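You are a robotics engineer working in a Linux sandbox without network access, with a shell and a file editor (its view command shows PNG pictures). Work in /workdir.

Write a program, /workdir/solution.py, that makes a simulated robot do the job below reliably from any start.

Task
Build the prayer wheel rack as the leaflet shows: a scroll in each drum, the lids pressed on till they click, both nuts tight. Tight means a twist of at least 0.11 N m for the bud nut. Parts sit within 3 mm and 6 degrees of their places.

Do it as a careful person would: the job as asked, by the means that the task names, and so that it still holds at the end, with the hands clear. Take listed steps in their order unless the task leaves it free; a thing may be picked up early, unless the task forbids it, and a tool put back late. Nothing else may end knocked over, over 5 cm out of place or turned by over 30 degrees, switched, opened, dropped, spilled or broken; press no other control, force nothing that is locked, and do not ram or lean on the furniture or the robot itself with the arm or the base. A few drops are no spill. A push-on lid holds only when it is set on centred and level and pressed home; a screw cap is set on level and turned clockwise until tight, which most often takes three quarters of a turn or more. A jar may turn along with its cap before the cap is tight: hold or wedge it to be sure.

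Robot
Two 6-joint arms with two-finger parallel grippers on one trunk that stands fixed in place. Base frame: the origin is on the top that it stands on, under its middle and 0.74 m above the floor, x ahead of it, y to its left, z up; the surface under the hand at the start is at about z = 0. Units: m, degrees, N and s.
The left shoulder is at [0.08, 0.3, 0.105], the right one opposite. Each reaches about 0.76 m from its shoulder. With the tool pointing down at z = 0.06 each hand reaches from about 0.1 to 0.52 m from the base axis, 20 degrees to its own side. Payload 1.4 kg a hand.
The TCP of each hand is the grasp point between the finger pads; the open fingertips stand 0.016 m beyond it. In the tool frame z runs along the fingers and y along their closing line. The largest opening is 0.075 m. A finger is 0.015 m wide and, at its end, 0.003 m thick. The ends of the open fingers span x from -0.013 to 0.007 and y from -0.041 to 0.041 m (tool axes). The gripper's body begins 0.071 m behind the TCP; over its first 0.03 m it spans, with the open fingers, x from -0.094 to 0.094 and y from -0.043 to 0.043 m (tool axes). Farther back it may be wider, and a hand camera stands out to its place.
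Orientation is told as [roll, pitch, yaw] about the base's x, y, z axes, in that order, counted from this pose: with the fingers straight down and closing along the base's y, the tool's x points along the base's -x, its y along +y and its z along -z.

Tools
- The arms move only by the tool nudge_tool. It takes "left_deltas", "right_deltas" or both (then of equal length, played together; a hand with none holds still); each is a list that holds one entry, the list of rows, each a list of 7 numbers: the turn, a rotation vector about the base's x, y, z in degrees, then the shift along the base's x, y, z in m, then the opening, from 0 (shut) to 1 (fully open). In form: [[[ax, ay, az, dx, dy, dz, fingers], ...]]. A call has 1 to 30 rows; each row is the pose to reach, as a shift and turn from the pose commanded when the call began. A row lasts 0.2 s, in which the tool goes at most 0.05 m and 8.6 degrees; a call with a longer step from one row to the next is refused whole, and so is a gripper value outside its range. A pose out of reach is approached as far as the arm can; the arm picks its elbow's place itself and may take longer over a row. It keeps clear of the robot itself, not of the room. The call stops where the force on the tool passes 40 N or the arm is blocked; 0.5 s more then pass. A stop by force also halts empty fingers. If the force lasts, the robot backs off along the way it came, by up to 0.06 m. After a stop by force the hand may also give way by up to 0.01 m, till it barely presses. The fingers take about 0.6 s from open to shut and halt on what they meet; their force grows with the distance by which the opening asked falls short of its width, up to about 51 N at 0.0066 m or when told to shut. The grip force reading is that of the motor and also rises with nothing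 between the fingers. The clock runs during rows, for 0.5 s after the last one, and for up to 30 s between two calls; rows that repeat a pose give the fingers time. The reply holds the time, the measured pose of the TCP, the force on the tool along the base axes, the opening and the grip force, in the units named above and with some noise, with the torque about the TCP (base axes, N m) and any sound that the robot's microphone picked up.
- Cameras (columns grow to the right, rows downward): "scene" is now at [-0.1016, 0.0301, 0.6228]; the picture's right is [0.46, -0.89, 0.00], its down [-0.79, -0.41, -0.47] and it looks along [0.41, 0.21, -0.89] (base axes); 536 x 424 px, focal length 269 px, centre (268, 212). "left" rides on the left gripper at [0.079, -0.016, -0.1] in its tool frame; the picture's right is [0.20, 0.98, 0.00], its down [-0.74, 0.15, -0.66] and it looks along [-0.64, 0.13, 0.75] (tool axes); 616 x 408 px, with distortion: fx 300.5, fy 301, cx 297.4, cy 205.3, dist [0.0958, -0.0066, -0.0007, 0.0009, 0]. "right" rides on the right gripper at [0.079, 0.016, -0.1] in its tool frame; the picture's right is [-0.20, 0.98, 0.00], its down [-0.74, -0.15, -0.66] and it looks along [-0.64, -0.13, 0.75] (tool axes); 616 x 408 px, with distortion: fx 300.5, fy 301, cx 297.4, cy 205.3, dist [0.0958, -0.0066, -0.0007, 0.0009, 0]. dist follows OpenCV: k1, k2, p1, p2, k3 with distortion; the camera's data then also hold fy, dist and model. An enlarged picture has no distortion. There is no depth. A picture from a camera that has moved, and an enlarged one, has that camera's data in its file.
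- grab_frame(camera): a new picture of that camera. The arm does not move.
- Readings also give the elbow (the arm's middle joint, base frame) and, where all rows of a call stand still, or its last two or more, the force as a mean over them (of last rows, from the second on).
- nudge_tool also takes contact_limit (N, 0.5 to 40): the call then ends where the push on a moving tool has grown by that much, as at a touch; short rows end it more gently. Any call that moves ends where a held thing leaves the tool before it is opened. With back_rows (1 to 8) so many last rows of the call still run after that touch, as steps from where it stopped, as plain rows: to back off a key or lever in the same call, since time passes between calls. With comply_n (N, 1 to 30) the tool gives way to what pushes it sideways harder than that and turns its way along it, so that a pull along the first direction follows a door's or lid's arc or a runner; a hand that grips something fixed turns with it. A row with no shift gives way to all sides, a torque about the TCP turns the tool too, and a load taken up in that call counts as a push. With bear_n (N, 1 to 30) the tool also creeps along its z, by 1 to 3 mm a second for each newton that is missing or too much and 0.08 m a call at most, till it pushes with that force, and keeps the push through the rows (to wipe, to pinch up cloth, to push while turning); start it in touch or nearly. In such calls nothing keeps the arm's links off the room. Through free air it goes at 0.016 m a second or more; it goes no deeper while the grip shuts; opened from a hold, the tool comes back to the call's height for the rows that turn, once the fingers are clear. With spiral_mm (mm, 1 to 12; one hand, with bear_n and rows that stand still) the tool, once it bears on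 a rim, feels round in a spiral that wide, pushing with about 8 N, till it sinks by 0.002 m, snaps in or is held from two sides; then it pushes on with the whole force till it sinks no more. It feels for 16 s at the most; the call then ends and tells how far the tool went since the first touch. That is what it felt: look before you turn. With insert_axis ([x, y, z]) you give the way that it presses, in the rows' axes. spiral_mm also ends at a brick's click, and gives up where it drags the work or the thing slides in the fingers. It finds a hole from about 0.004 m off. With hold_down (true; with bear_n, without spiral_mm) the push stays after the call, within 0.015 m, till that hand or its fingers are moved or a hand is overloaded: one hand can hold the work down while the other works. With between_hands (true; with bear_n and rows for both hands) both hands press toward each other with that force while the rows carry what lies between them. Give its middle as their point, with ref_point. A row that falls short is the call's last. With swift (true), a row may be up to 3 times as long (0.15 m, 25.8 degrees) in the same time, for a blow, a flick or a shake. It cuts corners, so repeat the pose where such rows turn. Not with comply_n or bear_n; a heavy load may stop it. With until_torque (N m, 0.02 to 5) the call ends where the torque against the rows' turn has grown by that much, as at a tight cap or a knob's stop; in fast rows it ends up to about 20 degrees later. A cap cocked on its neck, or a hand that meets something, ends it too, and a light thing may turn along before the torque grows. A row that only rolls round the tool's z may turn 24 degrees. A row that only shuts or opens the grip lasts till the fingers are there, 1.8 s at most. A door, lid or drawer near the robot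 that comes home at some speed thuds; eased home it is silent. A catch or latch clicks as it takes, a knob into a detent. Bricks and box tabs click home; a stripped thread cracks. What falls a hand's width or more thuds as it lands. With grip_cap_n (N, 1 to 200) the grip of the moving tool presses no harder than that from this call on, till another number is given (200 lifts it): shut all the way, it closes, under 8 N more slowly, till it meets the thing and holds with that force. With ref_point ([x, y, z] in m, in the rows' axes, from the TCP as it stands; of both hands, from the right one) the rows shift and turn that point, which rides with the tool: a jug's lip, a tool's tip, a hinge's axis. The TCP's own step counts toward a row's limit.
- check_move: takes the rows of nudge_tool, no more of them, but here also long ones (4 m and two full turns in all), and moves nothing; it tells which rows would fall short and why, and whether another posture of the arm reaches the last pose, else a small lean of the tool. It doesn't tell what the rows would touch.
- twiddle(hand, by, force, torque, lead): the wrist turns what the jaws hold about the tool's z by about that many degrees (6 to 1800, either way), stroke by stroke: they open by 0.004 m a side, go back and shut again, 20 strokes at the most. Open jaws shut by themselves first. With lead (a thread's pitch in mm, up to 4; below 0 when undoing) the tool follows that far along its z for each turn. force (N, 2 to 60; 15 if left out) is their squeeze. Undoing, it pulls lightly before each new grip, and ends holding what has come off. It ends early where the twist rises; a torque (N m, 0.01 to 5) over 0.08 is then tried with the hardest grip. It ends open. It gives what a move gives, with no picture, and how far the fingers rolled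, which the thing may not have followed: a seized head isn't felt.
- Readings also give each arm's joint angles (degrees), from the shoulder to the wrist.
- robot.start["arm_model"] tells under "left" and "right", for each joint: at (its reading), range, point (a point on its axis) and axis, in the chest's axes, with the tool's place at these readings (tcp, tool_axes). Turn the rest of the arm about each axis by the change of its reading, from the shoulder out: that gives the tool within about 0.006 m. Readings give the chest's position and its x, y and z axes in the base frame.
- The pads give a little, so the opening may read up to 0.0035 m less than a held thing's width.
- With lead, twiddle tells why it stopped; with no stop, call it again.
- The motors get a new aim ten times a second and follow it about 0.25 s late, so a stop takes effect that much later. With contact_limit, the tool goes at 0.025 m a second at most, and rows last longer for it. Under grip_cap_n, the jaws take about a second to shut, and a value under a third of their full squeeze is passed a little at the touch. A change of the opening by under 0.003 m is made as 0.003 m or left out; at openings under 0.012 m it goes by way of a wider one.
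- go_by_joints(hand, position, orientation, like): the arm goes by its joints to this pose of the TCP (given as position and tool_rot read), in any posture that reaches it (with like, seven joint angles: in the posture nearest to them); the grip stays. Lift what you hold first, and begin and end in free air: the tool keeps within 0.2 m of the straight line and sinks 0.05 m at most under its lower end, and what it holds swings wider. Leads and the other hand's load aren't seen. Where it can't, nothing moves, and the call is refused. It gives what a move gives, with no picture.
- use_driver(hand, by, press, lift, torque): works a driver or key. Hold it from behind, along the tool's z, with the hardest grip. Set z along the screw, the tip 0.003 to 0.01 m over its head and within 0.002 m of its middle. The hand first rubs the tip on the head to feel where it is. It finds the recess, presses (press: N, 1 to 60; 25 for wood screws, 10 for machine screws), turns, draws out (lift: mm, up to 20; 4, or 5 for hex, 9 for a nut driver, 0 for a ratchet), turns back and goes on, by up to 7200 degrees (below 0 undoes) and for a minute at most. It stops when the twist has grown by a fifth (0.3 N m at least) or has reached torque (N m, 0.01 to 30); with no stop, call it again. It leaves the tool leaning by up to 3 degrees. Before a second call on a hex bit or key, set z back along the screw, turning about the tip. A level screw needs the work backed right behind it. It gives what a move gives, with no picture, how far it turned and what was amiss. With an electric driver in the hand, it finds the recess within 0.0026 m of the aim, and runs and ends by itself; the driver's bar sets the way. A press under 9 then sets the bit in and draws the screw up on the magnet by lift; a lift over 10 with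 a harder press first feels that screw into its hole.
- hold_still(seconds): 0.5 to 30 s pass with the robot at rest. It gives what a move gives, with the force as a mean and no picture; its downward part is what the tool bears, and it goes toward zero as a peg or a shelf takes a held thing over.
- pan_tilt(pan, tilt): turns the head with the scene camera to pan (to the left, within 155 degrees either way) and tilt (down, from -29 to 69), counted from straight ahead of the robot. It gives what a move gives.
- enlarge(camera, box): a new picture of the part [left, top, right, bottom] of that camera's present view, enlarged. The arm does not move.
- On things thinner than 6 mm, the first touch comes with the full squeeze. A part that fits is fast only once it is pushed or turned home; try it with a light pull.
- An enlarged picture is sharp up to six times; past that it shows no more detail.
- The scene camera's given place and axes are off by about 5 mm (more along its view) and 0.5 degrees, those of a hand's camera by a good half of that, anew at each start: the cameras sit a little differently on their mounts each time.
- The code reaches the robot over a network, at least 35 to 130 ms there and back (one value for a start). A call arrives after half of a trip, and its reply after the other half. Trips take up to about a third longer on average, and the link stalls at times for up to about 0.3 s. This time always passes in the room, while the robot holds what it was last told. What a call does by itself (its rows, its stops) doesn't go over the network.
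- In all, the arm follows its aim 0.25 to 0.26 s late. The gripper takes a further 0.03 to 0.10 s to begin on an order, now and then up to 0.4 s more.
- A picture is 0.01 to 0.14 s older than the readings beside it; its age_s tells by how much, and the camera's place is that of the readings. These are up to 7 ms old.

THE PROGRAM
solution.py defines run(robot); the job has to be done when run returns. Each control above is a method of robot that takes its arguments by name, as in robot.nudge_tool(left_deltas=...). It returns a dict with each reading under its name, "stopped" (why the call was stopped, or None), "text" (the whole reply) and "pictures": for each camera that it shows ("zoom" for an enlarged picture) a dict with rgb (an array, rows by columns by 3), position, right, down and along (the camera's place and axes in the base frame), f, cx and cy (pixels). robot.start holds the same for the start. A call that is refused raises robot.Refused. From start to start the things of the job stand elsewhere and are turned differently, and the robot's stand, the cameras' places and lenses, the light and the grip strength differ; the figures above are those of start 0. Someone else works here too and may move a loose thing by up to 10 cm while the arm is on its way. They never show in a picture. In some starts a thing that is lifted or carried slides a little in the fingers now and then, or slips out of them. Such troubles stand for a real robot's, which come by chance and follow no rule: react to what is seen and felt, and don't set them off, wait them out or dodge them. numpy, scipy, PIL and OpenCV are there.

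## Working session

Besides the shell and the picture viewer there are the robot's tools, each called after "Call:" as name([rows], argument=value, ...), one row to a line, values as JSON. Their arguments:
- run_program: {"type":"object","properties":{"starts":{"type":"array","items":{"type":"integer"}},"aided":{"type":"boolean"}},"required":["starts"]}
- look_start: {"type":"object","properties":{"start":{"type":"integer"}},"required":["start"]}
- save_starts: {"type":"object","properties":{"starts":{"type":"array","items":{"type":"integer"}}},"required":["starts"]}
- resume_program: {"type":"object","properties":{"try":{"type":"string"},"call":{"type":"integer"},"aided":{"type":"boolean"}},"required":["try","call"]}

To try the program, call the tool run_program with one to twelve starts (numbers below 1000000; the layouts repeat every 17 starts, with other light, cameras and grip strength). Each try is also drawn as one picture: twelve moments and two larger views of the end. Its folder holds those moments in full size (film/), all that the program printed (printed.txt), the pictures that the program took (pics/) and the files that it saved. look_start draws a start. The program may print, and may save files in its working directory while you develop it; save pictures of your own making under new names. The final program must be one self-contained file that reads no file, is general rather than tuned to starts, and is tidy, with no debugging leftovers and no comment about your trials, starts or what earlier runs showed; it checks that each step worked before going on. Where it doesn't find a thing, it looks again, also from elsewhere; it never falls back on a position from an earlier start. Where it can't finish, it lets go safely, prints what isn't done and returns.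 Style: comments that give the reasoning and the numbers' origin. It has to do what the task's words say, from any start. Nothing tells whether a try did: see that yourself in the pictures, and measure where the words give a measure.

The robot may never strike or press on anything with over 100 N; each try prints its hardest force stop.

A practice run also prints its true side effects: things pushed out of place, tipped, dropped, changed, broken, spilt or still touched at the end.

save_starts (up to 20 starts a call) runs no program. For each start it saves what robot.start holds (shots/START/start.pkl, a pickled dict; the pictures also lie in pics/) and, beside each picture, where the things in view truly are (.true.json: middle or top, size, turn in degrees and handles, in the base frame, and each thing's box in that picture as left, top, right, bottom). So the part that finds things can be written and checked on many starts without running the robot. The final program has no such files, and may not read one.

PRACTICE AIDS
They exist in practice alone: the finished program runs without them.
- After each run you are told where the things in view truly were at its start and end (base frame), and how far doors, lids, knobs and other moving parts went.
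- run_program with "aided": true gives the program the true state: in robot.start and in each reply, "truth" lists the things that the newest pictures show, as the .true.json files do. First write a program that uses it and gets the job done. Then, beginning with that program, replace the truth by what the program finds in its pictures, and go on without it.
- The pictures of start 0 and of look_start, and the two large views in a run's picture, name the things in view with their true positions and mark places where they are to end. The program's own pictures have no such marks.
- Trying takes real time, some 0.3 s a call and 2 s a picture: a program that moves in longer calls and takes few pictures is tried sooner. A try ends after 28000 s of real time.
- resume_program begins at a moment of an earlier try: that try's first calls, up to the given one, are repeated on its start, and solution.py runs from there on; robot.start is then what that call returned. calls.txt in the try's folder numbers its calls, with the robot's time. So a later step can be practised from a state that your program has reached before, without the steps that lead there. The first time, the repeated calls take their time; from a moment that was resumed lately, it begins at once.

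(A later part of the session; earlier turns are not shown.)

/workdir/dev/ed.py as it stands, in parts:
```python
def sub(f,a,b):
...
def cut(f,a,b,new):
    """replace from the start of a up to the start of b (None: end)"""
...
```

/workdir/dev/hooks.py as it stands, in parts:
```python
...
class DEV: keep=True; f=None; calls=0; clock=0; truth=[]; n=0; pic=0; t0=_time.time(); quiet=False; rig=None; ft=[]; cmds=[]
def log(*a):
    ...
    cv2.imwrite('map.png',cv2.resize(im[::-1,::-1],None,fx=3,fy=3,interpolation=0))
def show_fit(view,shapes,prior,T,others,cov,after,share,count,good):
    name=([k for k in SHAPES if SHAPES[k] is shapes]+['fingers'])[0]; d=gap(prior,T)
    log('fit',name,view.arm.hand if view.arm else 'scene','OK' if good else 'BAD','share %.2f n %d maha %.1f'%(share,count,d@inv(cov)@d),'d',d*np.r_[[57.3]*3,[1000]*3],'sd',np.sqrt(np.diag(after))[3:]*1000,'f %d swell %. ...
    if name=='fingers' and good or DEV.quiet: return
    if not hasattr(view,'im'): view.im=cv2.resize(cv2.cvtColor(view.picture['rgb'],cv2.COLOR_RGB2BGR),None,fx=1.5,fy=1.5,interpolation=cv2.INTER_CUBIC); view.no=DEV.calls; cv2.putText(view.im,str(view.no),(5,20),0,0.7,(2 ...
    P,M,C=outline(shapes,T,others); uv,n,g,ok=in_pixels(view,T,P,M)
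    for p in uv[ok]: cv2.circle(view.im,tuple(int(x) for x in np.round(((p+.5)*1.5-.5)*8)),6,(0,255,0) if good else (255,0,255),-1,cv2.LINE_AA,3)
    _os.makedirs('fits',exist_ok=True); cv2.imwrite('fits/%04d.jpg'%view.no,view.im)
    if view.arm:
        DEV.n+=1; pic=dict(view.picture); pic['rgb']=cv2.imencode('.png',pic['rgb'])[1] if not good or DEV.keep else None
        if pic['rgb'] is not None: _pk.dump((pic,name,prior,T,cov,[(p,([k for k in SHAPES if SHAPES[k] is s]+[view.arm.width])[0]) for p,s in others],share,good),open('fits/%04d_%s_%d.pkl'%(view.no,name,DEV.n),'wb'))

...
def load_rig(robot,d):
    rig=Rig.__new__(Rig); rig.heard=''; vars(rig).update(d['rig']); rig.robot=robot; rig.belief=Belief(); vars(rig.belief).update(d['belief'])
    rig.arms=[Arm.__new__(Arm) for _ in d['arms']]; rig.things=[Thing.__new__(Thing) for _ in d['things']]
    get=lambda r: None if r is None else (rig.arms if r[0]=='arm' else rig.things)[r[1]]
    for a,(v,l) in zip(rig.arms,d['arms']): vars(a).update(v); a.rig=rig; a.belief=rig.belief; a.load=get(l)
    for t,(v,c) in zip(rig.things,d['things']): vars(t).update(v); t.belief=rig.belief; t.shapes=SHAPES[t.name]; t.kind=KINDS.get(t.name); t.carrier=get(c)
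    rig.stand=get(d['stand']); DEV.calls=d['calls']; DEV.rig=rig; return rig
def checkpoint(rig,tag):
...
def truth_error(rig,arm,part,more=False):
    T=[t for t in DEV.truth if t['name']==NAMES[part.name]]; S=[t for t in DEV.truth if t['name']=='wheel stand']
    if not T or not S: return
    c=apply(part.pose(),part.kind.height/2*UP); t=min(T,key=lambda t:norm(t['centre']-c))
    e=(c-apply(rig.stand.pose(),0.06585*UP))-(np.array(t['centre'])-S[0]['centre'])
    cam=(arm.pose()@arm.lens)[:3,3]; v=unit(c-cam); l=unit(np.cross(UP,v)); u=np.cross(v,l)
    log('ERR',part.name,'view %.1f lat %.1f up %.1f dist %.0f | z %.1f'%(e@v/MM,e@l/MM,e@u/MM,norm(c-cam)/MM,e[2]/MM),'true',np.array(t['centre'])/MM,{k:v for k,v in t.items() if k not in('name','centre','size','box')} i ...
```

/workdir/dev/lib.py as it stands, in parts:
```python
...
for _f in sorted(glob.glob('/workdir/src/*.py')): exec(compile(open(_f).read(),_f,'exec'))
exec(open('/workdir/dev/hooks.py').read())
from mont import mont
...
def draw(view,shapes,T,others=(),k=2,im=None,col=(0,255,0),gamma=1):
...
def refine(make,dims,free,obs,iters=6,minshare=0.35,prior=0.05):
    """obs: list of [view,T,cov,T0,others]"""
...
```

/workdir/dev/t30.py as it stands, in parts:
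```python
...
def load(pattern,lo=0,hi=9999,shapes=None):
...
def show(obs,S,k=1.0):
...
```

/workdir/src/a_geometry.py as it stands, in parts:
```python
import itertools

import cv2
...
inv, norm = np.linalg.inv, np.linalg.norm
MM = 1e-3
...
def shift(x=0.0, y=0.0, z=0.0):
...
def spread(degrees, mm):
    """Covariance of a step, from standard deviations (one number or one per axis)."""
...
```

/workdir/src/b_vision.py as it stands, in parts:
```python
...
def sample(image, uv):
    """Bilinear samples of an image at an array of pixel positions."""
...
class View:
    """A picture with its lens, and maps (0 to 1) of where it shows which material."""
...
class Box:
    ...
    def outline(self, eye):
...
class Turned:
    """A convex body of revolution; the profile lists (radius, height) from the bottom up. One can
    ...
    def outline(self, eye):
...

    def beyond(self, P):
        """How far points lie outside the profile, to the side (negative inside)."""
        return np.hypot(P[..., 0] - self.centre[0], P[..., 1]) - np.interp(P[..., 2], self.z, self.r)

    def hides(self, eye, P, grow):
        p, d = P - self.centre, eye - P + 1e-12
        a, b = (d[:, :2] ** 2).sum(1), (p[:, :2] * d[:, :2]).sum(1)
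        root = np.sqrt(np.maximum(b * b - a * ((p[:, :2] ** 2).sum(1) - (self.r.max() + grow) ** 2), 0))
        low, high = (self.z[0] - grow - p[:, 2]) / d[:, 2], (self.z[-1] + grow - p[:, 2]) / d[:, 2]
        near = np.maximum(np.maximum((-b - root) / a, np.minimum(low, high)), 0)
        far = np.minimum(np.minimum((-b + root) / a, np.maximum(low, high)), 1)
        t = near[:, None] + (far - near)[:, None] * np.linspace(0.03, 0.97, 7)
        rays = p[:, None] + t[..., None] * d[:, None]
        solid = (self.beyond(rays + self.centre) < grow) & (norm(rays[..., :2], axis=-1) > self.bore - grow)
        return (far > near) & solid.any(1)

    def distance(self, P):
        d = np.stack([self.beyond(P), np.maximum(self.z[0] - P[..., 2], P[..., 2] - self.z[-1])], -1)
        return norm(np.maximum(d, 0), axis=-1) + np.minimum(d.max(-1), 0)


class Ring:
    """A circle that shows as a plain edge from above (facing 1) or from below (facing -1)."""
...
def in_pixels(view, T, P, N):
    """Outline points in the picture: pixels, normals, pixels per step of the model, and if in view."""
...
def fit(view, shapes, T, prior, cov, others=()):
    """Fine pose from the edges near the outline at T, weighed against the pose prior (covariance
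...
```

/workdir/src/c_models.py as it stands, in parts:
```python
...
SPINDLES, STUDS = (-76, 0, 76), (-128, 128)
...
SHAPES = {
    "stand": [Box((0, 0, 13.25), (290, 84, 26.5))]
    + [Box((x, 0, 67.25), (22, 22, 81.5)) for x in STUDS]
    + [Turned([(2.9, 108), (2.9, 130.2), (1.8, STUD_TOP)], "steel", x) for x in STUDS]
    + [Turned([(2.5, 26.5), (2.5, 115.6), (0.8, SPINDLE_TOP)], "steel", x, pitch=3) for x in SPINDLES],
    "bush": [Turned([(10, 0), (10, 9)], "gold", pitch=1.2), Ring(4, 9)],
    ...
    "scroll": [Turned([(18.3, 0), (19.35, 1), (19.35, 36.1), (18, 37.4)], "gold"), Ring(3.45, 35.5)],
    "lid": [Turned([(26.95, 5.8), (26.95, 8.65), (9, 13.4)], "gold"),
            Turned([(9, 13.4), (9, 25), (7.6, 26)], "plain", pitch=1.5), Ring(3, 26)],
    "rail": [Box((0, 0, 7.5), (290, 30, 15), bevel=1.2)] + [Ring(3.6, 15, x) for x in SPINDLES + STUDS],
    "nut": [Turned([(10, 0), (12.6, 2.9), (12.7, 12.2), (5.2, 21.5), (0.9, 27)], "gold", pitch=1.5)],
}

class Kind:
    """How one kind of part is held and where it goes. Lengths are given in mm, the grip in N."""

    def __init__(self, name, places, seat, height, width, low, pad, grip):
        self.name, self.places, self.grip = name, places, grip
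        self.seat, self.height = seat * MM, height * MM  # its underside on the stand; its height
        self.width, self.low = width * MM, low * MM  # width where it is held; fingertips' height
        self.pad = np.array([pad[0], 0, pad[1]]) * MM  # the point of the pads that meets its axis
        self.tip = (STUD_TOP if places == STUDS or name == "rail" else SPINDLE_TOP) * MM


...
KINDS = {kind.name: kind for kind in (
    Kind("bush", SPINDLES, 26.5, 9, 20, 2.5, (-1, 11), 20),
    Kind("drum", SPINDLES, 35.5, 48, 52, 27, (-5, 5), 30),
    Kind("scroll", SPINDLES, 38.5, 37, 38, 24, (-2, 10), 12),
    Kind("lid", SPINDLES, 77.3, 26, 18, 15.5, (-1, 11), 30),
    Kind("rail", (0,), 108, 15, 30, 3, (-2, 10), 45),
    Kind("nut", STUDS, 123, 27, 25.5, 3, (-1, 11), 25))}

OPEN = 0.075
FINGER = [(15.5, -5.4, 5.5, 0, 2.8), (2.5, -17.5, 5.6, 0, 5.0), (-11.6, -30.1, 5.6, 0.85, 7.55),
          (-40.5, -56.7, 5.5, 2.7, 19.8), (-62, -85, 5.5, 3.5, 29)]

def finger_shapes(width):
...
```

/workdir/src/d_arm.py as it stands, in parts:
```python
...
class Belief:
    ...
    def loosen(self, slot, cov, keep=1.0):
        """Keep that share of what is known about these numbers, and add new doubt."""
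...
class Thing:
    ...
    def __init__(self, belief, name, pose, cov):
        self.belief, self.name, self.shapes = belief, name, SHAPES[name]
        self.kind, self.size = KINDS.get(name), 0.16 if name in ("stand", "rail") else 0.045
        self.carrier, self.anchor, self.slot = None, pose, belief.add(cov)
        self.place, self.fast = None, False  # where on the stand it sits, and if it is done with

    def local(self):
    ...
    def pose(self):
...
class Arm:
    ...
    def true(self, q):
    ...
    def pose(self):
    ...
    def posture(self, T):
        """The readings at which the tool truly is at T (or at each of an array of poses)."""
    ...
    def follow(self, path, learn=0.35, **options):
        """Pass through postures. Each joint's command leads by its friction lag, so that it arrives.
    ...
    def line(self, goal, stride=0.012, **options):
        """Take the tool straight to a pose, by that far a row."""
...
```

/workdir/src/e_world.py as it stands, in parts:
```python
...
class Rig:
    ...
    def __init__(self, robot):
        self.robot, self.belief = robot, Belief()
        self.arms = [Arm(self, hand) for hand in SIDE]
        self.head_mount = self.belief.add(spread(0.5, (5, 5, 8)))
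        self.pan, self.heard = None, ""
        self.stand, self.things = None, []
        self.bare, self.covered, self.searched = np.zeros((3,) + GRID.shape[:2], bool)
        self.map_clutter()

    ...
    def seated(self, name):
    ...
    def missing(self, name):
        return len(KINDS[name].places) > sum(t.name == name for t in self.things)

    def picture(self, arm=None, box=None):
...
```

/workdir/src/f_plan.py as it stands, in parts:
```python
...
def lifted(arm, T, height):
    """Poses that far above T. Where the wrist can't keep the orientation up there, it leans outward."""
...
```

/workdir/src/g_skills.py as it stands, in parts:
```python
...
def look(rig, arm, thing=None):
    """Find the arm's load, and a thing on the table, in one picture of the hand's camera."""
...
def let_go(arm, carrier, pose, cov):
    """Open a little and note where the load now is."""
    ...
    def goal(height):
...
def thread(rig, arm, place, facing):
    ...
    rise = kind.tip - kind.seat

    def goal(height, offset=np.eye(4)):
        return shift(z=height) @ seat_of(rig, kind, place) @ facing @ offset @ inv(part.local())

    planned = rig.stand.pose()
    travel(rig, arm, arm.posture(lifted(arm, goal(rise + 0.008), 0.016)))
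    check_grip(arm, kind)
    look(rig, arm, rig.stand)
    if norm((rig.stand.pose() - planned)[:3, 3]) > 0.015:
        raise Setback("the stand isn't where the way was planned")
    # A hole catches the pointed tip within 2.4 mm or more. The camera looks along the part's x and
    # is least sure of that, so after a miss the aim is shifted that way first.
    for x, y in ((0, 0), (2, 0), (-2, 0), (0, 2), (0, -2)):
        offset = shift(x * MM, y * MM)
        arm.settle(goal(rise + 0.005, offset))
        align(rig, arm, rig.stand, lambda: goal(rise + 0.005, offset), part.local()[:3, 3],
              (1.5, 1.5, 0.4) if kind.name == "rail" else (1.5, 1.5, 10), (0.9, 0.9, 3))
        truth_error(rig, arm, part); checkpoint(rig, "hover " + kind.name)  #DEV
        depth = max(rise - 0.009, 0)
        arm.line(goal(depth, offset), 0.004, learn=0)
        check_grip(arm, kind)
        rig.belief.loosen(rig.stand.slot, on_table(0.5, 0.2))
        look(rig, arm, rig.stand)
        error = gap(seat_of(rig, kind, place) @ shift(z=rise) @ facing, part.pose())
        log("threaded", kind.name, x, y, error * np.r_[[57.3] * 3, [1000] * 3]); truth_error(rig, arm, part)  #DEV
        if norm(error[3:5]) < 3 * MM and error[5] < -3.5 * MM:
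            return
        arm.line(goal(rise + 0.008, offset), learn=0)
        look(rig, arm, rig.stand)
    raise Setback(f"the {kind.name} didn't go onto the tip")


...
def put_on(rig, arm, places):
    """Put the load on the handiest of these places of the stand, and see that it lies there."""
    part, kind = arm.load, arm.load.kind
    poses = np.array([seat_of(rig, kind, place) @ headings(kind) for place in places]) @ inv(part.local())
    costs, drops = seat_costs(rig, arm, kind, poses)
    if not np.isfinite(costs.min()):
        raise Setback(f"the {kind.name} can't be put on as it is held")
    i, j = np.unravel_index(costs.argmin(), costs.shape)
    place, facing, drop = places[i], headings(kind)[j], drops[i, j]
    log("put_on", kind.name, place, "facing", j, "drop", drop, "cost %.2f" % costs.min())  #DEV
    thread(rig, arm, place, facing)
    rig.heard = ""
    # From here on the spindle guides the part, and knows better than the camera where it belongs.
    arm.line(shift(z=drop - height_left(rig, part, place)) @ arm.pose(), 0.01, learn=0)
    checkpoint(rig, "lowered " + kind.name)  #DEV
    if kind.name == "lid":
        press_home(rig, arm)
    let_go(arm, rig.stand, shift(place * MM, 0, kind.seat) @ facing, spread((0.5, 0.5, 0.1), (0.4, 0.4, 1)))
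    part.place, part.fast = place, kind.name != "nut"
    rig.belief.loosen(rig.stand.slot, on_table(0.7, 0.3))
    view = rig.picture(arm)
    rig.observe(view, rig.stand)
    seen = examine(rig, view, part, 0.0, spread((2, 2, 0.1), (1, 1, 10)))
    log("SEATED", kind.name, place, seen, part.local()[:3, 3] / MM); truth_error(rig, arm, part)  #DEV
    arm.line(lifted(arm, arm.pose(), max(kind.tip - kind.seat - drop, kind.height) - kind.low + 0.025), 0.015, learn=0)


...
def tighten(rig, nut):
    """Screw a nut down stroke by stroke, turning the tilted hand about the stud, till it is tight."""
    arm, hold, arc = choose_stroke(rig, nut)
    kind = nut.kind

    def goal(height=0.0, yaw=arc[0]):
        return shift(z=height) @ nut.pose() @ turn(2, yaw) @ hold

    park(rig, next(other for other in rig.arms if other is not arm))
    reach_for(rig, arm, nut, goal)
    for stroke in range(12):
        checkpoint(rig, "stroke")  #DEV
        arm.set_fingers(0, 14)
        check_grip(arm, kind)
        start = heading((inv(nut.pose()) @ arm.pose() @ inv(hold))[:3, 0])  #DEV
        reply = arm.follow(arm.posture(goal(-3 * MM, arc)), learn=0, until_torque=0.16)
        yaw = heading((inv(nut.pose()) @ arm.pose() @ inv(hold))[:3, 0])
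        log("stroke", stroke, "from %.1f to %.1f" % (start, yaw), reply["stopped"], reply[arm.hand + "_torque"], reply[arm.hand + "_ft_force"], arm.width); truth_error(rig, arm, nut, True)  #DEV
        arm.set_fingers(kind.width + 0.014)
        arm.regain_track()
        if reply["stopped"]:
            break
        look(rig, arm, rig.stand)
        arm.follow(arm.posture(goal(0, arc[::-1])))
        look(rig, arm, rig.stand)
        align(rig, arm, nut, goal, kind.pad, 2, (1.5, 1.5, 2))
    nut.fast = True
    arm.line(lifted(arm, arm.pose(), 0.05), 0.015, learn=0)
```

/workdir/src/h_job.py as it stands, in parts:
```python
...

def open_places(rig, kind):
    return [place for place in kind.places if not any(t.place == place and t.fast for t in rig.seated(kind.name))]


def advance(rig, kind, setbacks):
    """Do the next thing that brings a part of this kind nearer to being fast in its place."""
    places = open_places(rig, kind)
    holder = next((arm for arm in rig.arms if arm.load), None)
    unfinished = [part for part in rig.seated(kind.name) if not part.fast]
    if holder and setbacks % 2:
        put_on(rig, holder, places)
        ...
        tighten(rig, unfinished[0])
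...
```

View /tmp/m.png

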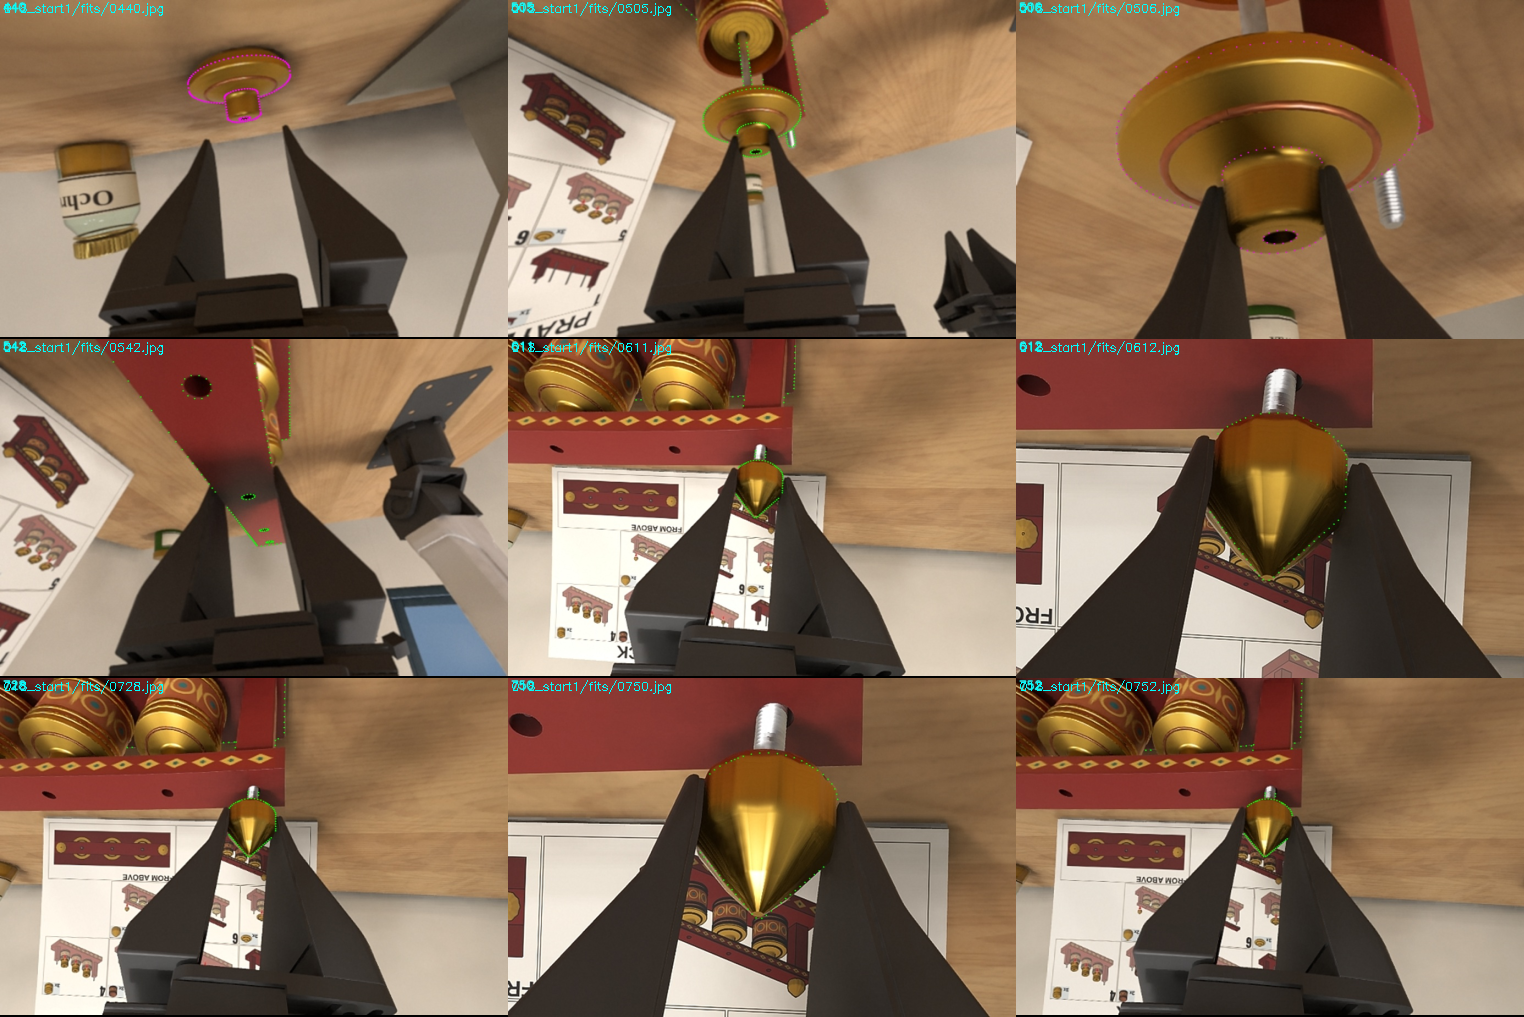

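```bash
cd /workdir; cat > dev/t31.py <<'E'
exec(open('/workdir/dev/lib.py').read())
def uv(rgb):
    l=np.log(cv2.GaussianBlur(rgb.astype(np.float32),(0,0),0.6)+4); return l[...,0]-l[...,1],l[...,1]-l[...,2],l.mean(-1)
for s in sorted(map(int,os.listdir('shots')))[:22]:
    d=pickle.load(open('shots/%d/start.pkl'%s,'rb')); out=[]
    for cam in ('scene','left','right'):
        rgb=d['pictures'][cam]['rgb']; u,v,l=uv(rgb); w=(np.abs(u-0.28)<0.17)&(np.abs(v-0.42)<0.2)&(l>4.3)
        f=(slice(330,400),slice(230,380))
        out.append('%s wood %.2f %.2f (%.2f) L%.0f'%(cam,np.median(u[w]),np.median(v[w]),w.mean(),np.exp(np.median(l[w])))+('' if cam=='scene' else ' hand %.2f %.2f'%(np.median(u[f]),np.median(v[f]))))
    print(s,' | '.join(out))
for no in (440,506,424):
    f=glob.glob('runs/018_start1/fits/%04d_lid*.pkl'%no)[0]
    pic,name,prior,T,cov,oth,share,good=pickle.load(open(f,'rb')); pic['rgb']=cv2.imdecode(pic['rgb'],1); vw=View(pic)
    oth=[(p,SHAPES[s] if isinstance(s,str) else finger_shapes(s)) for p,s in oth]
    P,N,C=outline(SHAPES['lid'],T,oth); U,n,J,ok=in_pixels(vw,T,P,N); u,v,l=uv(pic['rgb']); k=(C=='gold')&ok
    for side in(-1,1): print(no,side,[np.percentile(sample(m,U[k]+side*3*n[k]),(10,50,90)).round(2) for m in (u,v,np.exp(l))])
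    F=fit(vw,SHAPES['lid'],T,prior,cov,oth); Fl=fit.last; print([ (c,Fl['w'][Fl['C']==c].mean().round(2),(Fl['C']==c).sum()) for c in set(Fl['C'])])
E
python dev/t31.py; cat > dev/t32.py <<'E'
__name__='x'; exec(open('/workdir/dev/t30.py').read())
def nut(R=12.9,r0=10.2,a=2.9,Ra=12.8,b=12.4,r1=5.3,c=21.8,r2=0.9,H=27.3):
    return [Turned([(r0,0),(Ra,a),(R,b),(r1,c),(r2,H)],"gold",pitch=1.5)]
obs=[o for o in load('runs/018_start1/fits/*nut*.pkl') if o[0].f[0]>500][::2]
for o in obs: o[1]=o[1].copy(); o[1][:3,3]*=1.016; o[3]=o[1]
d=refine(nut,dict(R=12.9,r0=10.2,a=2.9,Ra=12.8,b=12.4,r1=5.3,c=21.8,r2=0.9,H=27.3),['r0','a','Ra','b','r1','r2'],obs,prior=1)
show([obs[0],obs[1],obs[4],obs[-1]],nut(**d))
E
python dev/t32.py
```

```text
0 scene wood 0.27 0.39 (0.57) L124 | left wood 0.29 0.41 (0.49) L118 hand 0.15 0.13 | right wood 0.29 0.42 (0.46) L127 hand 0.12 0.14
1 scene wood 0.26 0.35 (0.40) L117 | left wood 0.26 0.38 (0.57) L121 hand 0.08 0.12 | right wood 0.27 0.37 (0.51) L125 hand 0.09 0.11
2 scene wood 0.25 0.36 (0.51) L112 | left wood 0.31 0.46 (0.61) L117 hand 0.11 0.14 | right wood 0.24 0.41 (0.48) L124 hand 0.06 0.08
3 scene wood 0.20 0.32 (0.52) L128 | left wood 0.25 0.39 (0.56) L120 hand 0.07 0.12 | right wood 0.26 0.38 (0.52) L158 hand 0.09 0.10
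4 scene wood 0.25 0.28 (0.35) L93 | left wood 0.27 0.36 (0.44) L96 hand 0.05 0.06 | right wood 0.18 0.29 (0.49) L140 hand -0.02 -0.01
5 scene wood 0.24 0.34 (0.39) L127 | left wood 0.28 0.38 (0.49) L125 hand 0.10 0.09 | right wood 0.22 0.37 (0.49) L117 hand 0.04 0.10
6 scene wood 0.22 0.30 (0.38) L148 | left wood 0.21 0.32 (0.44) L150 hand -0.02 -0.04 | right wood 0.22 0.34 (0.56) L164 hand 0.03 0.03
7 scene wood 0.25 0.39 (0.50) L117 | left wood 0.22 0.40 (0.55) L120 hand 0.02 0.11 | right wood 0.28 0.43 (0.59) L124 hand 0.10 0.13
8 scene wood 0.27 0.41 (0.63) L126 | left wood 0.29 0.45 (0.58) L125 hand 0.11 0.19 | right wood 0.26 0.38 (0.67) L113 hand 0.04 0.12
9 scene wood 0.27 0.35 (0.46) L124 | left wood 0.22 0.35 (0.50) L117 hand 0.01 0.03 | right wood 0.29 0.41 (0.62) L127 hand 0.11 0.12
10 scene wood 0.23 0.36 (0.48) L139 | left wood 0.22 0.39 (0.56) L137 hand 0.03 0.11 | right wood 0.23 0.38 (0.57) L126 hand 0.04 0.07
11 scene wood 0.24 0.36 (0.39) L109 | left wood 0.28 0.43 (0.47) L101 hand 0.10 0.18 | right wood 0.25 0.40 (0.61) L120 hand 0.08 0.14
12 scene wood 0.24 0.40 (0.37) L103 | left wood 0.23 0.36 (0.37) L118 hand 0.01 0.04 | right wood 0.25 0.41 (0.52) L122 hand 0.06 0.13
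13 scene wood 0.23 0.37 (0.53) L129 | left wood 0.33 0.50 (0.74) L118 hand 0.16 0.22 | right wood 0.23 0.45 (0.48) L101 hand 0.03 0.14
14 scene wood 0.28 0.35 (0.45) L129 | left wood 0.22 0.37 (0.50) L143 hand 0.03 0.04 | right wood 0.23 0.36 (0.50) L152 hand 0.06 0.09
15 scene wood 0.21 0.33 (0.52) L121 | left wood 0.24 0.38 (0.45) L106 hand 0.04 0.09 | right wood 0.19 0.32 (0.48) L132 hand 0.03 0.07
16 scene wood 0.27 0.41 (0.50) L102 | left wood 0.36 0.46 (0.67) L96 hand 0.18 0.23 | right wood 0.34 0.43 (0.68) L117 hand 0.33 0.46
440 -1 [array([0.25, 0.37, 0.51]), array([0.38, 0.75, 1.39]), array([ 53.38,  87.05, 107.59])]
440 1 [array([0.26, 0.29, 0.52]), array([0.3 , 0.35, 1.57]), array([ 43.63,  81.1 , 100.15])]
[(np.str_('gold'), np.float64(0.38), np.int64(74)), (np.str_('plain'), np.float64(0.56), np.int64(66))]
506 -1 [array([0.25, 0.32, 0.56]), array([0.4 , 0.73, 1.53]), array([ 55.4 ,  91.07, 109.  ])]
506 1 [array([0.24, 0.28, 0.77]), array([0.23, 0.37, 1.57]), array([ 43.22, 107.82, 131.52])]
[(np.str_('gold'), np.float64(0.4), np.int64(69)), (np.str_('plain'), np.float64(0.62), np.int64(43))]
424 -1 [array([0.28, 0.31, 0.56]), array([0.66, 0.94, 1.49]), array([ 52.71,  82.42, 106.08])]
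424 1 [array([0.24, 0.31, 0.94]), array([0.33, 0.39, 1.22]), array([ 21.02,  63.05, 138.14])]
[(np.str_('gold'), np.float64(0.75), np.int64(68)), (np.str_('plain'), np.float64(0.81), np.int64(40))]
0 share 0.69/0.56 rms 0.686 swell 0.01+-0.01 {'r0': 10.2, 'a': 3.0, 'Ra': 12.83, 'b': 12.22, 'r1': 5.4, 'r2': 0.84}
5 share 0.71/0.57 rms 0.643 swell 0.00+-0.01 {'r0': 10.4, 'a': 3.18, 'Ra': 12.97, 'b': 11.81, 'r1': 5.42, 'r2': 0.62}
sd [0.08 0.07 0.04 0.07 0.04 0.05]
```

View /tmp/m.png

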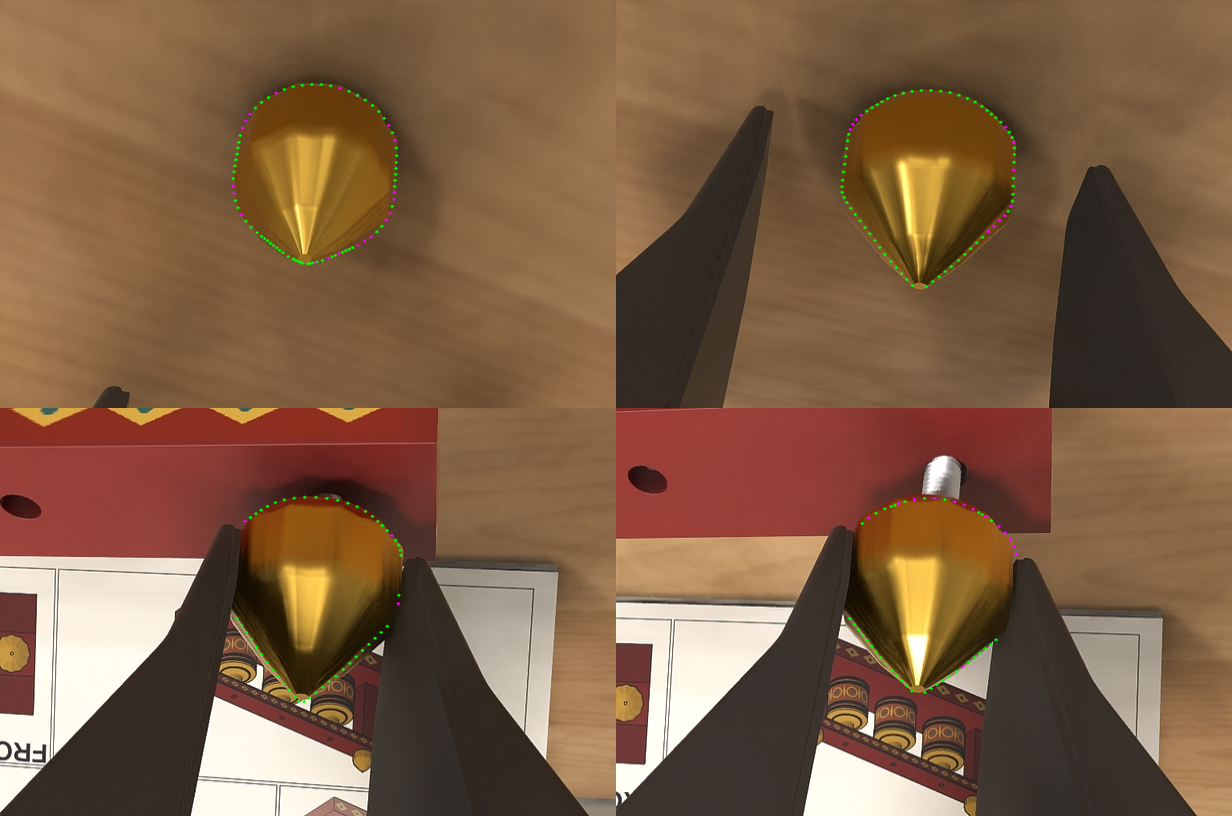

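```bash
cd /workdir; cat > dev/t33.py <<'E'
exec(open('/workdir/dev/lib.py').read())
ims=[]
for no in (494,506):
    f=glob.glob('runs/018_start1/fits/%04d_lid*.pkl'%no)[0]
    pic,name,prior,T,cov,oth,share,good=pickle.load(open(f,'rb')); pic['rgb']=cv2.imdecode(pic['rgb'],1); vw=View(pic)
    oth=[(p,SHAPES[s] if isinstance(s,str) else finger_shapes(s)) for p,s in oth]
    e=inv(T)[:3,3]; print(np.degrees(np.arctan2(e[2],norm(e[:2]))))
    im=draw(vw,SHAPES['lid'],T,oth,k=1.2); m=cv2.resize(cv2.cvtColor((vw.maps['gold']*255).astype(np.uint8),cv2.COLOR_GRAY2BGR),im.shape[1::-1]); m=draw(vw,SHAPES['lid'],T,oth,k=1.2,im=m)
    ims.append(np.hstack([im,m])[:400])
cv2.imwrite('/tmp/m.png',np.vstack(ims))
E
python dev/t33.py
```

```text
31.221043901413243
31.516808929025334
```

View /tmp/m.png

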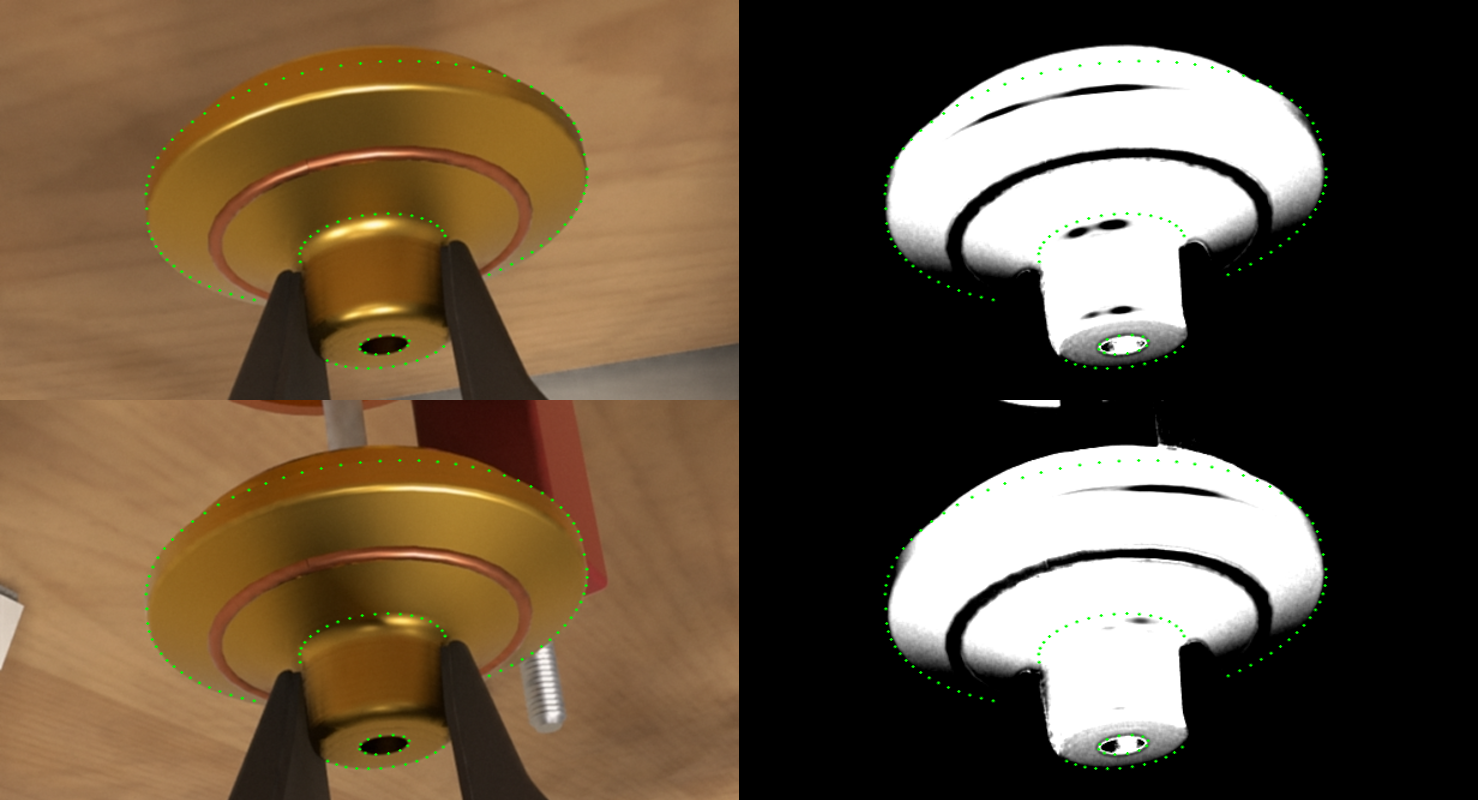

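```bash
cd /workdir; cat > dev/t34.py <<'E'
__name__='x'; exec(open('/workdir/dev/t30.py').read())
def lid(R=26.95,a=5.8,b=8.65,r=9,c=13.4,d=25,e=1.4,H=26,h=3,p=22,q=23.3):
    return [Turned([(R,a),(R,b),(r,c)],"gold"),Turned([(p,0),(q,a)],"gold"),Turned([(r,c),(r,d),(r-e,H)],"plain",pitch=1.5),Ring(h,H)]
obs=[o for o in load('runs/018_start1/fits/*lid*.pkl',357,509) if (o[0].f[0]>500 or o[5]>480) and not 395<o[5]<400 and not 429<o[5]<434]
for no in (494,500,503,506):
    f=glob.glob('runs/018_start1/fits/%04d_lid*.pkl'%no)[0]
    pic,name,prior,T,cov,oth,share,good=pickle.load(open(f,'rb')); pic['rgb']=cv2.imdecode(pic['rgb'],1)
    obs.append([View(pic),T,spread(3,10),T,[(p,SHAPES[s] if isinstance(s,str) else finger_shapes(s)) for p,s in oth],no])
old=[o[1].copy() for o in obs]
d=refine(lid,dict(R=26.95,a=5.8,b=8.65,r=9,c=13.4,d=25,e=1.4,H=26,h=3,p=22,q=23.3),['a','b','r','c','e','h','p'],obs,prior=1,iters=8)
print([(o[5],round((norm(o[1][:3,3])-norm(t[:3,3]))*1000,1)) for o,t in zip(obs,old)])
show([obs[1],obs[-8],obs[-4],obs[-1]],lid(**d),0.8)
E
python dev/t34.py
```

```text
0 share 0.70/0.52 rms 0.493 swell 0.04+-0.09 {'a': 5.58, 'b': 8.79, 'r': 9.0, 'c': 13.36, 'e': 1.37, 'h': 2.96, 'p': 22.03}
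7 share 0.70/0.55 rms 0.489 swell 0.02+-0.07 {'a': 5.46, 'b': 8.89, 'r': 9.0, 'c': 13.42, 'e': 1.33, 'h': 2.96, 'p': 22.07}
sd [0.04 0.05 0.01 0.03 0.03 0.02 0.03]
[(360, np.float64(0.5)), (363, np.float64(0.4)), (366, np.float64(0.4)), (369, np.float64(0.2)), (372, np.float64(0.3)), (375, np.float64(0.4)), (379, np.float64(0.3)), (382, np.float64(0.4)), (385, np.float64(0.3)), (388, np.float64(0.3)), (391, np.float64(0.5)), (403, np.float64(0.4)), (406, np.float64(0.3)), (409, np.float64(0.2)), (413, np.float64(0.3)), (416, np.float64(0.4)), (419, np.float64(0.3)), (422, np.float64(0.4)), (425, np.float64(0.3)), (438, np.float64(-0.1)), (483, np.float64(0.3)), (484, np.float64(0.1)), (486, np.float64(0.9)), (487, np.float64(0.1)), (489, np.float64(0.6)), (490, np.float64(-0.0)), (493, np.float64(-0.1)), (496, np.float64(0.1)), (497, np.float64(0.3)), (499, np.float64(0.5)), (502, np.float64(0.4)), (505, np.float64(0.3)), (508, np.float64(0.0)), (509, np.float64(0.2)), (494, np.float64(0.2)), (500, np.float64(0.3)), (503, np.float64(0.4)), (506, np.float64(0.4))]
```

View /tmp/m.png

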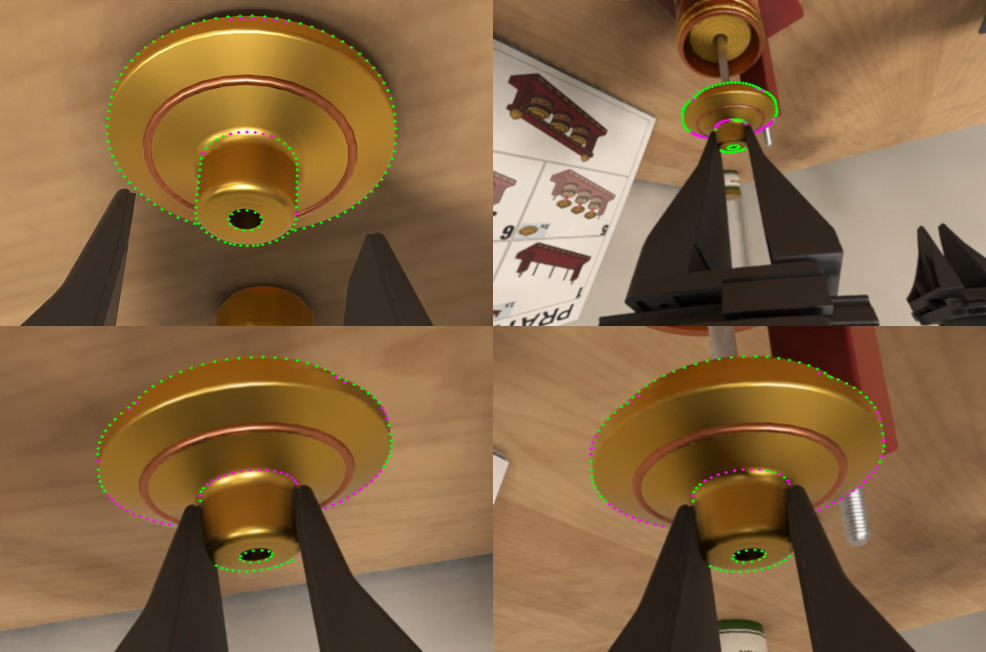

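```bash
cd /workdir; cat > /tmp/e.py <<'E'
import sys; sys.path.insert(0,'/workdir/dev')
from ed import *
sub('a_geometry.py','import itertools\n','import copy\nimport itertools\n')
cut('c_models.py','    "lid": [Turned','    "rail": [Box','''    "lid": [Turned([(26.95, 5.5), (26.95, 8.9), (9, 13.4)], "gold"), Turned([(22.1, 0), (23.3, 5.5)], "gold"),
            Turned([(9, 9), (9, 25), (7.65, 26)], "plain", pitch=1.5), Ring(3, 26)],
''')
cut('c_models.py','    "nut": [Turned','}\n\n\nclass Kind','''    "nut": [Turned([(10.4, 0), (12.95, 3.2), (12.9, 11.8), (5.4, 21.8), (0.65, 27.3)], "gold", pitch=1.5)],
''')
sub('c_models.py','Kind("rail", (0,), 108,','Kind("rail", (0,), 107,')
sub('c_models.py','Kind("nut", STUDS, 123,','Kind("nut", STUDS, 122,')
sub('c_models.py','''OPEN = 0.075
''','''

def assembly(done):
    """The stand's shapes with those of the finished parts, given as (name, place). They hide much
    of the stand, and serve as landmarks in its stead."""
    shapes = list(SHAPES["stand"])
    for name, place in done:
        if ({"bush": "drum", "scroll": "lid"}.get(name), place) not in done:  # else it is covered
            for shape in map(copy.copy, SHAPES[name]):
                shape.centre = shape.centre + (place * MM, 0, KINDS[name].seat)
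                shape.colour = {"gold": "copper"}.get(shape.colour, shape.colour) if name != "scroll" else None
                shapes.append(shape)
    return shapes


OPEN = 0.075
''')
sub('c_models.py','25.5, 3, (-1, 11), 25))}\n\n\n\n','25.5, 3, (-1, 11), 25))}\n\n\n')
sub('b_vision.py','''    def beyond(self, P):
        """How far points lie outside the profile, to the side (negative inside)."""
        return np.hypot(P[..., 0] - self.centre[0], P[..., 1]) - np.interp(P[..., 2], self.z, self.r)
''','''    def beyond(self, p):
        """How far points, counted from its centre, lie outside the profile (negative inside)."""
        return np.hypot(p[..., 0], p[..., 1]) - np.interp(p[..., 2], self.z, self.r)
''')
sub('b_vision.py','self.beyond(rays + self.centre)','self.beyond(rays)')
sub('b_vision.py','''        d = np.stack([self.beyond(P), np.maximum(self.z[0] - P[..., 2], P[..., 2] - self.z[-1])], -1)''','''        p = P - self.centre
        d = np.stack([self.beyond(p), np.maximum(self.z[0] - p[..., 2], p[..., 2] - self.z[-1])], -1)''')
sub('d_arm.py','''        self.place, self.fast = None, False  # where on the stand it sits, and if it is done with
''','''        self.place = None  # where on the stand it sits
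''')
sub('e_world.py','self.stand, self.things = None, []','self.stand, self.things, self.done = None, [], []')
sub('e_world.py','''        return len(KINDS[name].places) > sum(t.name == name for t in self.things)
''','''        return len(self.open_places(name)) > sum(t.name == name for t in self.things)

    def open_places(self, name):
        return [place for place in KINDS[name].places if (name, place) not in self.done]

    def finish(self, part):
        """From now on a part counts as a piece of the stand."""
        self.things.remove(part)
        self.done.append((part.name, part.place))
        self.stand.shapes = assembly(self.done)
''')
cut('h_job.py','def open_places','def advance','')
s=open('/workdir/src/h_job.py').read().replace('open_places(rig, kind)','rig.open_places(kind.name)').replace('[part for part in rig.seated(kind.name) if not part.fast]','rig.seated(kind.name)'); open('/workdir/src/h_job.py','w').write(s)
sub('g_skills.py','    part.place, part.fast = place, kind.name != "nut"\n','    part.place = place\n')
sub('g_skills.py','''    arm.line(lifted(arm, arm.pose(), max(kind.tip''','''    if kind.name != "nut":
        rig.finish(part)
    arm.line(lifted(arm, arm.pose(), max(kind.tip''')
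sub('g_skills.py','    nut.fast = True\n','    rig.finish(nut)\n')
sub('g_skills.py','error[5] < -3.5 * MM:','error[5] < (-2 if kind.name == "nut" else -3.5) * MM:')
sub('g_skills.py','''let_go(arm, rig.stand, shift(place * MM, 0, kind.seat) @ facing,''','''let_go(arm, rig.stand, shift(place * MM, 0, kind.seat + 5.5 * MM * (kind.name == "nut")) @ facing,''')
sub('g_skills.py','''        look(rig, arm, rig.stand)
        arm.follow(arm.posture(goal(0, arc[::-1])))''','''        look(rig, arm, rig.stand)
        rig.belief.loosen(nut.slot, spread(0.1, (0.1, 0.1, 1)))
        arm.follow(arm.posture(goal(0, arc[::-1])))''')
H='/workdir/dev/hooks.py'
sub(H,"name=([k for k in SHAPES if SHAPES[k] is shapes]+['fingers'])[0]; d","name=shape_name(shapes) or 'fingers'; d")
sub(H,"([k for k in SHAPES if SHAPES[k] is s]+[view.arm.width])[0])","shape_name(s) or view.arm.width)")
sub(H,"def show_fit(","def shape_name(s): return ([k for k in SHAPES if SHAPES[k][0] is s[0]]+[None])[0]\ndef show_fit(")
sub(H,"_pk.dump((pic,name,prior,T,cov,","pic['done']=list(DEV.rig.done) if DEV.rig else []; _pk.dump((pic,name,prior,T,cov,")
sub(H,"rig.heard='';","rig.heard=''; rig.done=[];")
sub(H,"rig.stand=get(d['stand']);","rig.stand=get(d['stand']); [rig.finish(t) for t in list(rig.things) if getattr(t,'fast',0)]; rig.stand.shapes=assembly(rig.done);")
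sub(H,"S[0].get('turn','')","S[0].get('yaw','')")
E
python /tmp/e.py && ./res 018_start1 587; python - <<'E'
import json,glob
f=glob.glob('/workdir/shots/1/pics/*scene.true.json')[0]
d=json.load(open(f)); d=d if isinstance(d,list) else d.get('things',d)
for t in d:
    if t['name'] in('wheel stand','bud nut','top rail'): print(t)
E
```

```text
1821 lines
{'name': 'wheel stand', 'centre': [0.276, 0.07, 0.066], 'size': [0.29, 0.084, 0.132], 'yaw': -90.0, 'tilt': 0, 'foot_top_z': [0.0, 0.132], 'box': [224, 182, 320, 230]}
{'name': 'top rail', 'centre': [0.195, 0.059, 0.008], 'size': [0.29, 0.03, 0.015], 'yaw': -89.0, 'tilt': 0, 'foot_top_z': [0.0, 0.015], 'box': [223, 223, 318, 247]}
{'name': 'bud nut', 'centre': [0.408, 0.439, 0.014], 'size': [0.026, 0.026, 0.027], 'yaw': -23.0, 'tilt': 0, 'foot_top_z': [0.0, 0.027], 'box': [176, 163, 184, 170]}
{'name': 'bud nut', 'centre': [0.403, -0.193, 0.014], 'size': [0.026, 0.026, 0.027], 'yaw': -98.0, 'tilt': 0, 'foot_top_z': [0.0, 0.027], 'box': [348, 188, 357, 196]}
```

Call:
resume_program(try="018_start1", call=587, aided=true)

```text
start 1: the program crashed; ended at 753 s after 266 calls; force stops 0; side effects: pw nut is still touched; picture: runs/019_start1/film.png
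truly, at the start (base frame, m): wheel stand middle [0.276, 0.07, 0.066], turned -90.0 degrees; wheel drum middle [0.201, 0.335, 0.024], turned -49.0 degrees; paper scroll middle [0.401, 0.543, 0.019], turned 147.0 degrees; bearing bush middle [0.118, 0.113, 0.005], turned 10.0 degrees; wheel drum middle [0.11, 0.483, 0.024], turned 135.0 degrees; paper scroll middle [0.273, -0.276, 0.019], turned 119.0 degrees; bearing bush middle [0.126, -0.015, 0.005], turned -129.0 degrees; wheel drum middle [0.198, -0.161, 0.024], turned 4.0 degrees; paper scroll middle [0.202, -0.349, 0.019], turned 65.0 degrees; top rail middle [0.195, 0.059, 0.008], turned -89.0 degrees; drum lid middle [0.375, 0.128, 0.013], turned -180.0 degrees; drum lid middle [0.334, -0.166, 0.013], turned -34.0 degrees; drum lid middle [0.517, -0.254, 0.013], turned -170.0 degrees; bud nut middle [0.408, 0.439, 0.014], turned -23.0 degrees; bud nut middle [0.403, -0.193, 0.014], turned -98.0 degrees; lid middle [0.545, -0.53, 0.104], turned -90.0 degrees
truly, at the end (base frame, m): wheel stand middle [0.276, 0.07, 0.066], turned -90.0 degrees; wheel drum middle [0.276, 0.146, 0.059], turned -174.0 degrees; wheel drum middle [0.277, 0.069, 0.059], turned -26.0 degrees; wheel drum middle [0.277, -0.006, 0.059], turned -2.0 degrees; top rail middle [0.276, 0.071, 0.114], turned -90.0 degrees; drum lid middle [0.277, -0.006, 0.09], turned -150.0 degrees; drum lid middle [0.277, 0.069, 0.09], turned -40.0 degrees; drum lid middle [0.276, 0.146, 0.09], turned -104.0 degrees; bud nut middle [0.181, 0.508, 0.206], turned 30.0 degrees; bud nut middle [0.403, -0.193, 0.014], turned -98.0 degrees; lid middle [0.545, -0.53, 0.104], turned -90.0 degrees; cinnabar jar middle [0.545, -0.53, 0.054], turned -90.0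 degrees
Traceback (most recent call last):
  File "solution.py", line 1820, in run
    build(rig)
    ~~~~~^^^^^
  File "solution.py", line 1736, in build
    advance(rig, kind, setbacks)
    ~~~~~~~^^^^^^^^^^^^^^^^^^^^^
  File "solution.py", line 1683, in advance
    put_on(rig, holder, places)
    ~~~~~~^^^^^^^^^^^^^^^^^^^^^
  File "solution.py", line 1540, in put_on
    raise Setback(f"the {kind.name} can't be put on as it is held")
<run_path>.Setback: the nut can't be put on as it is held
```

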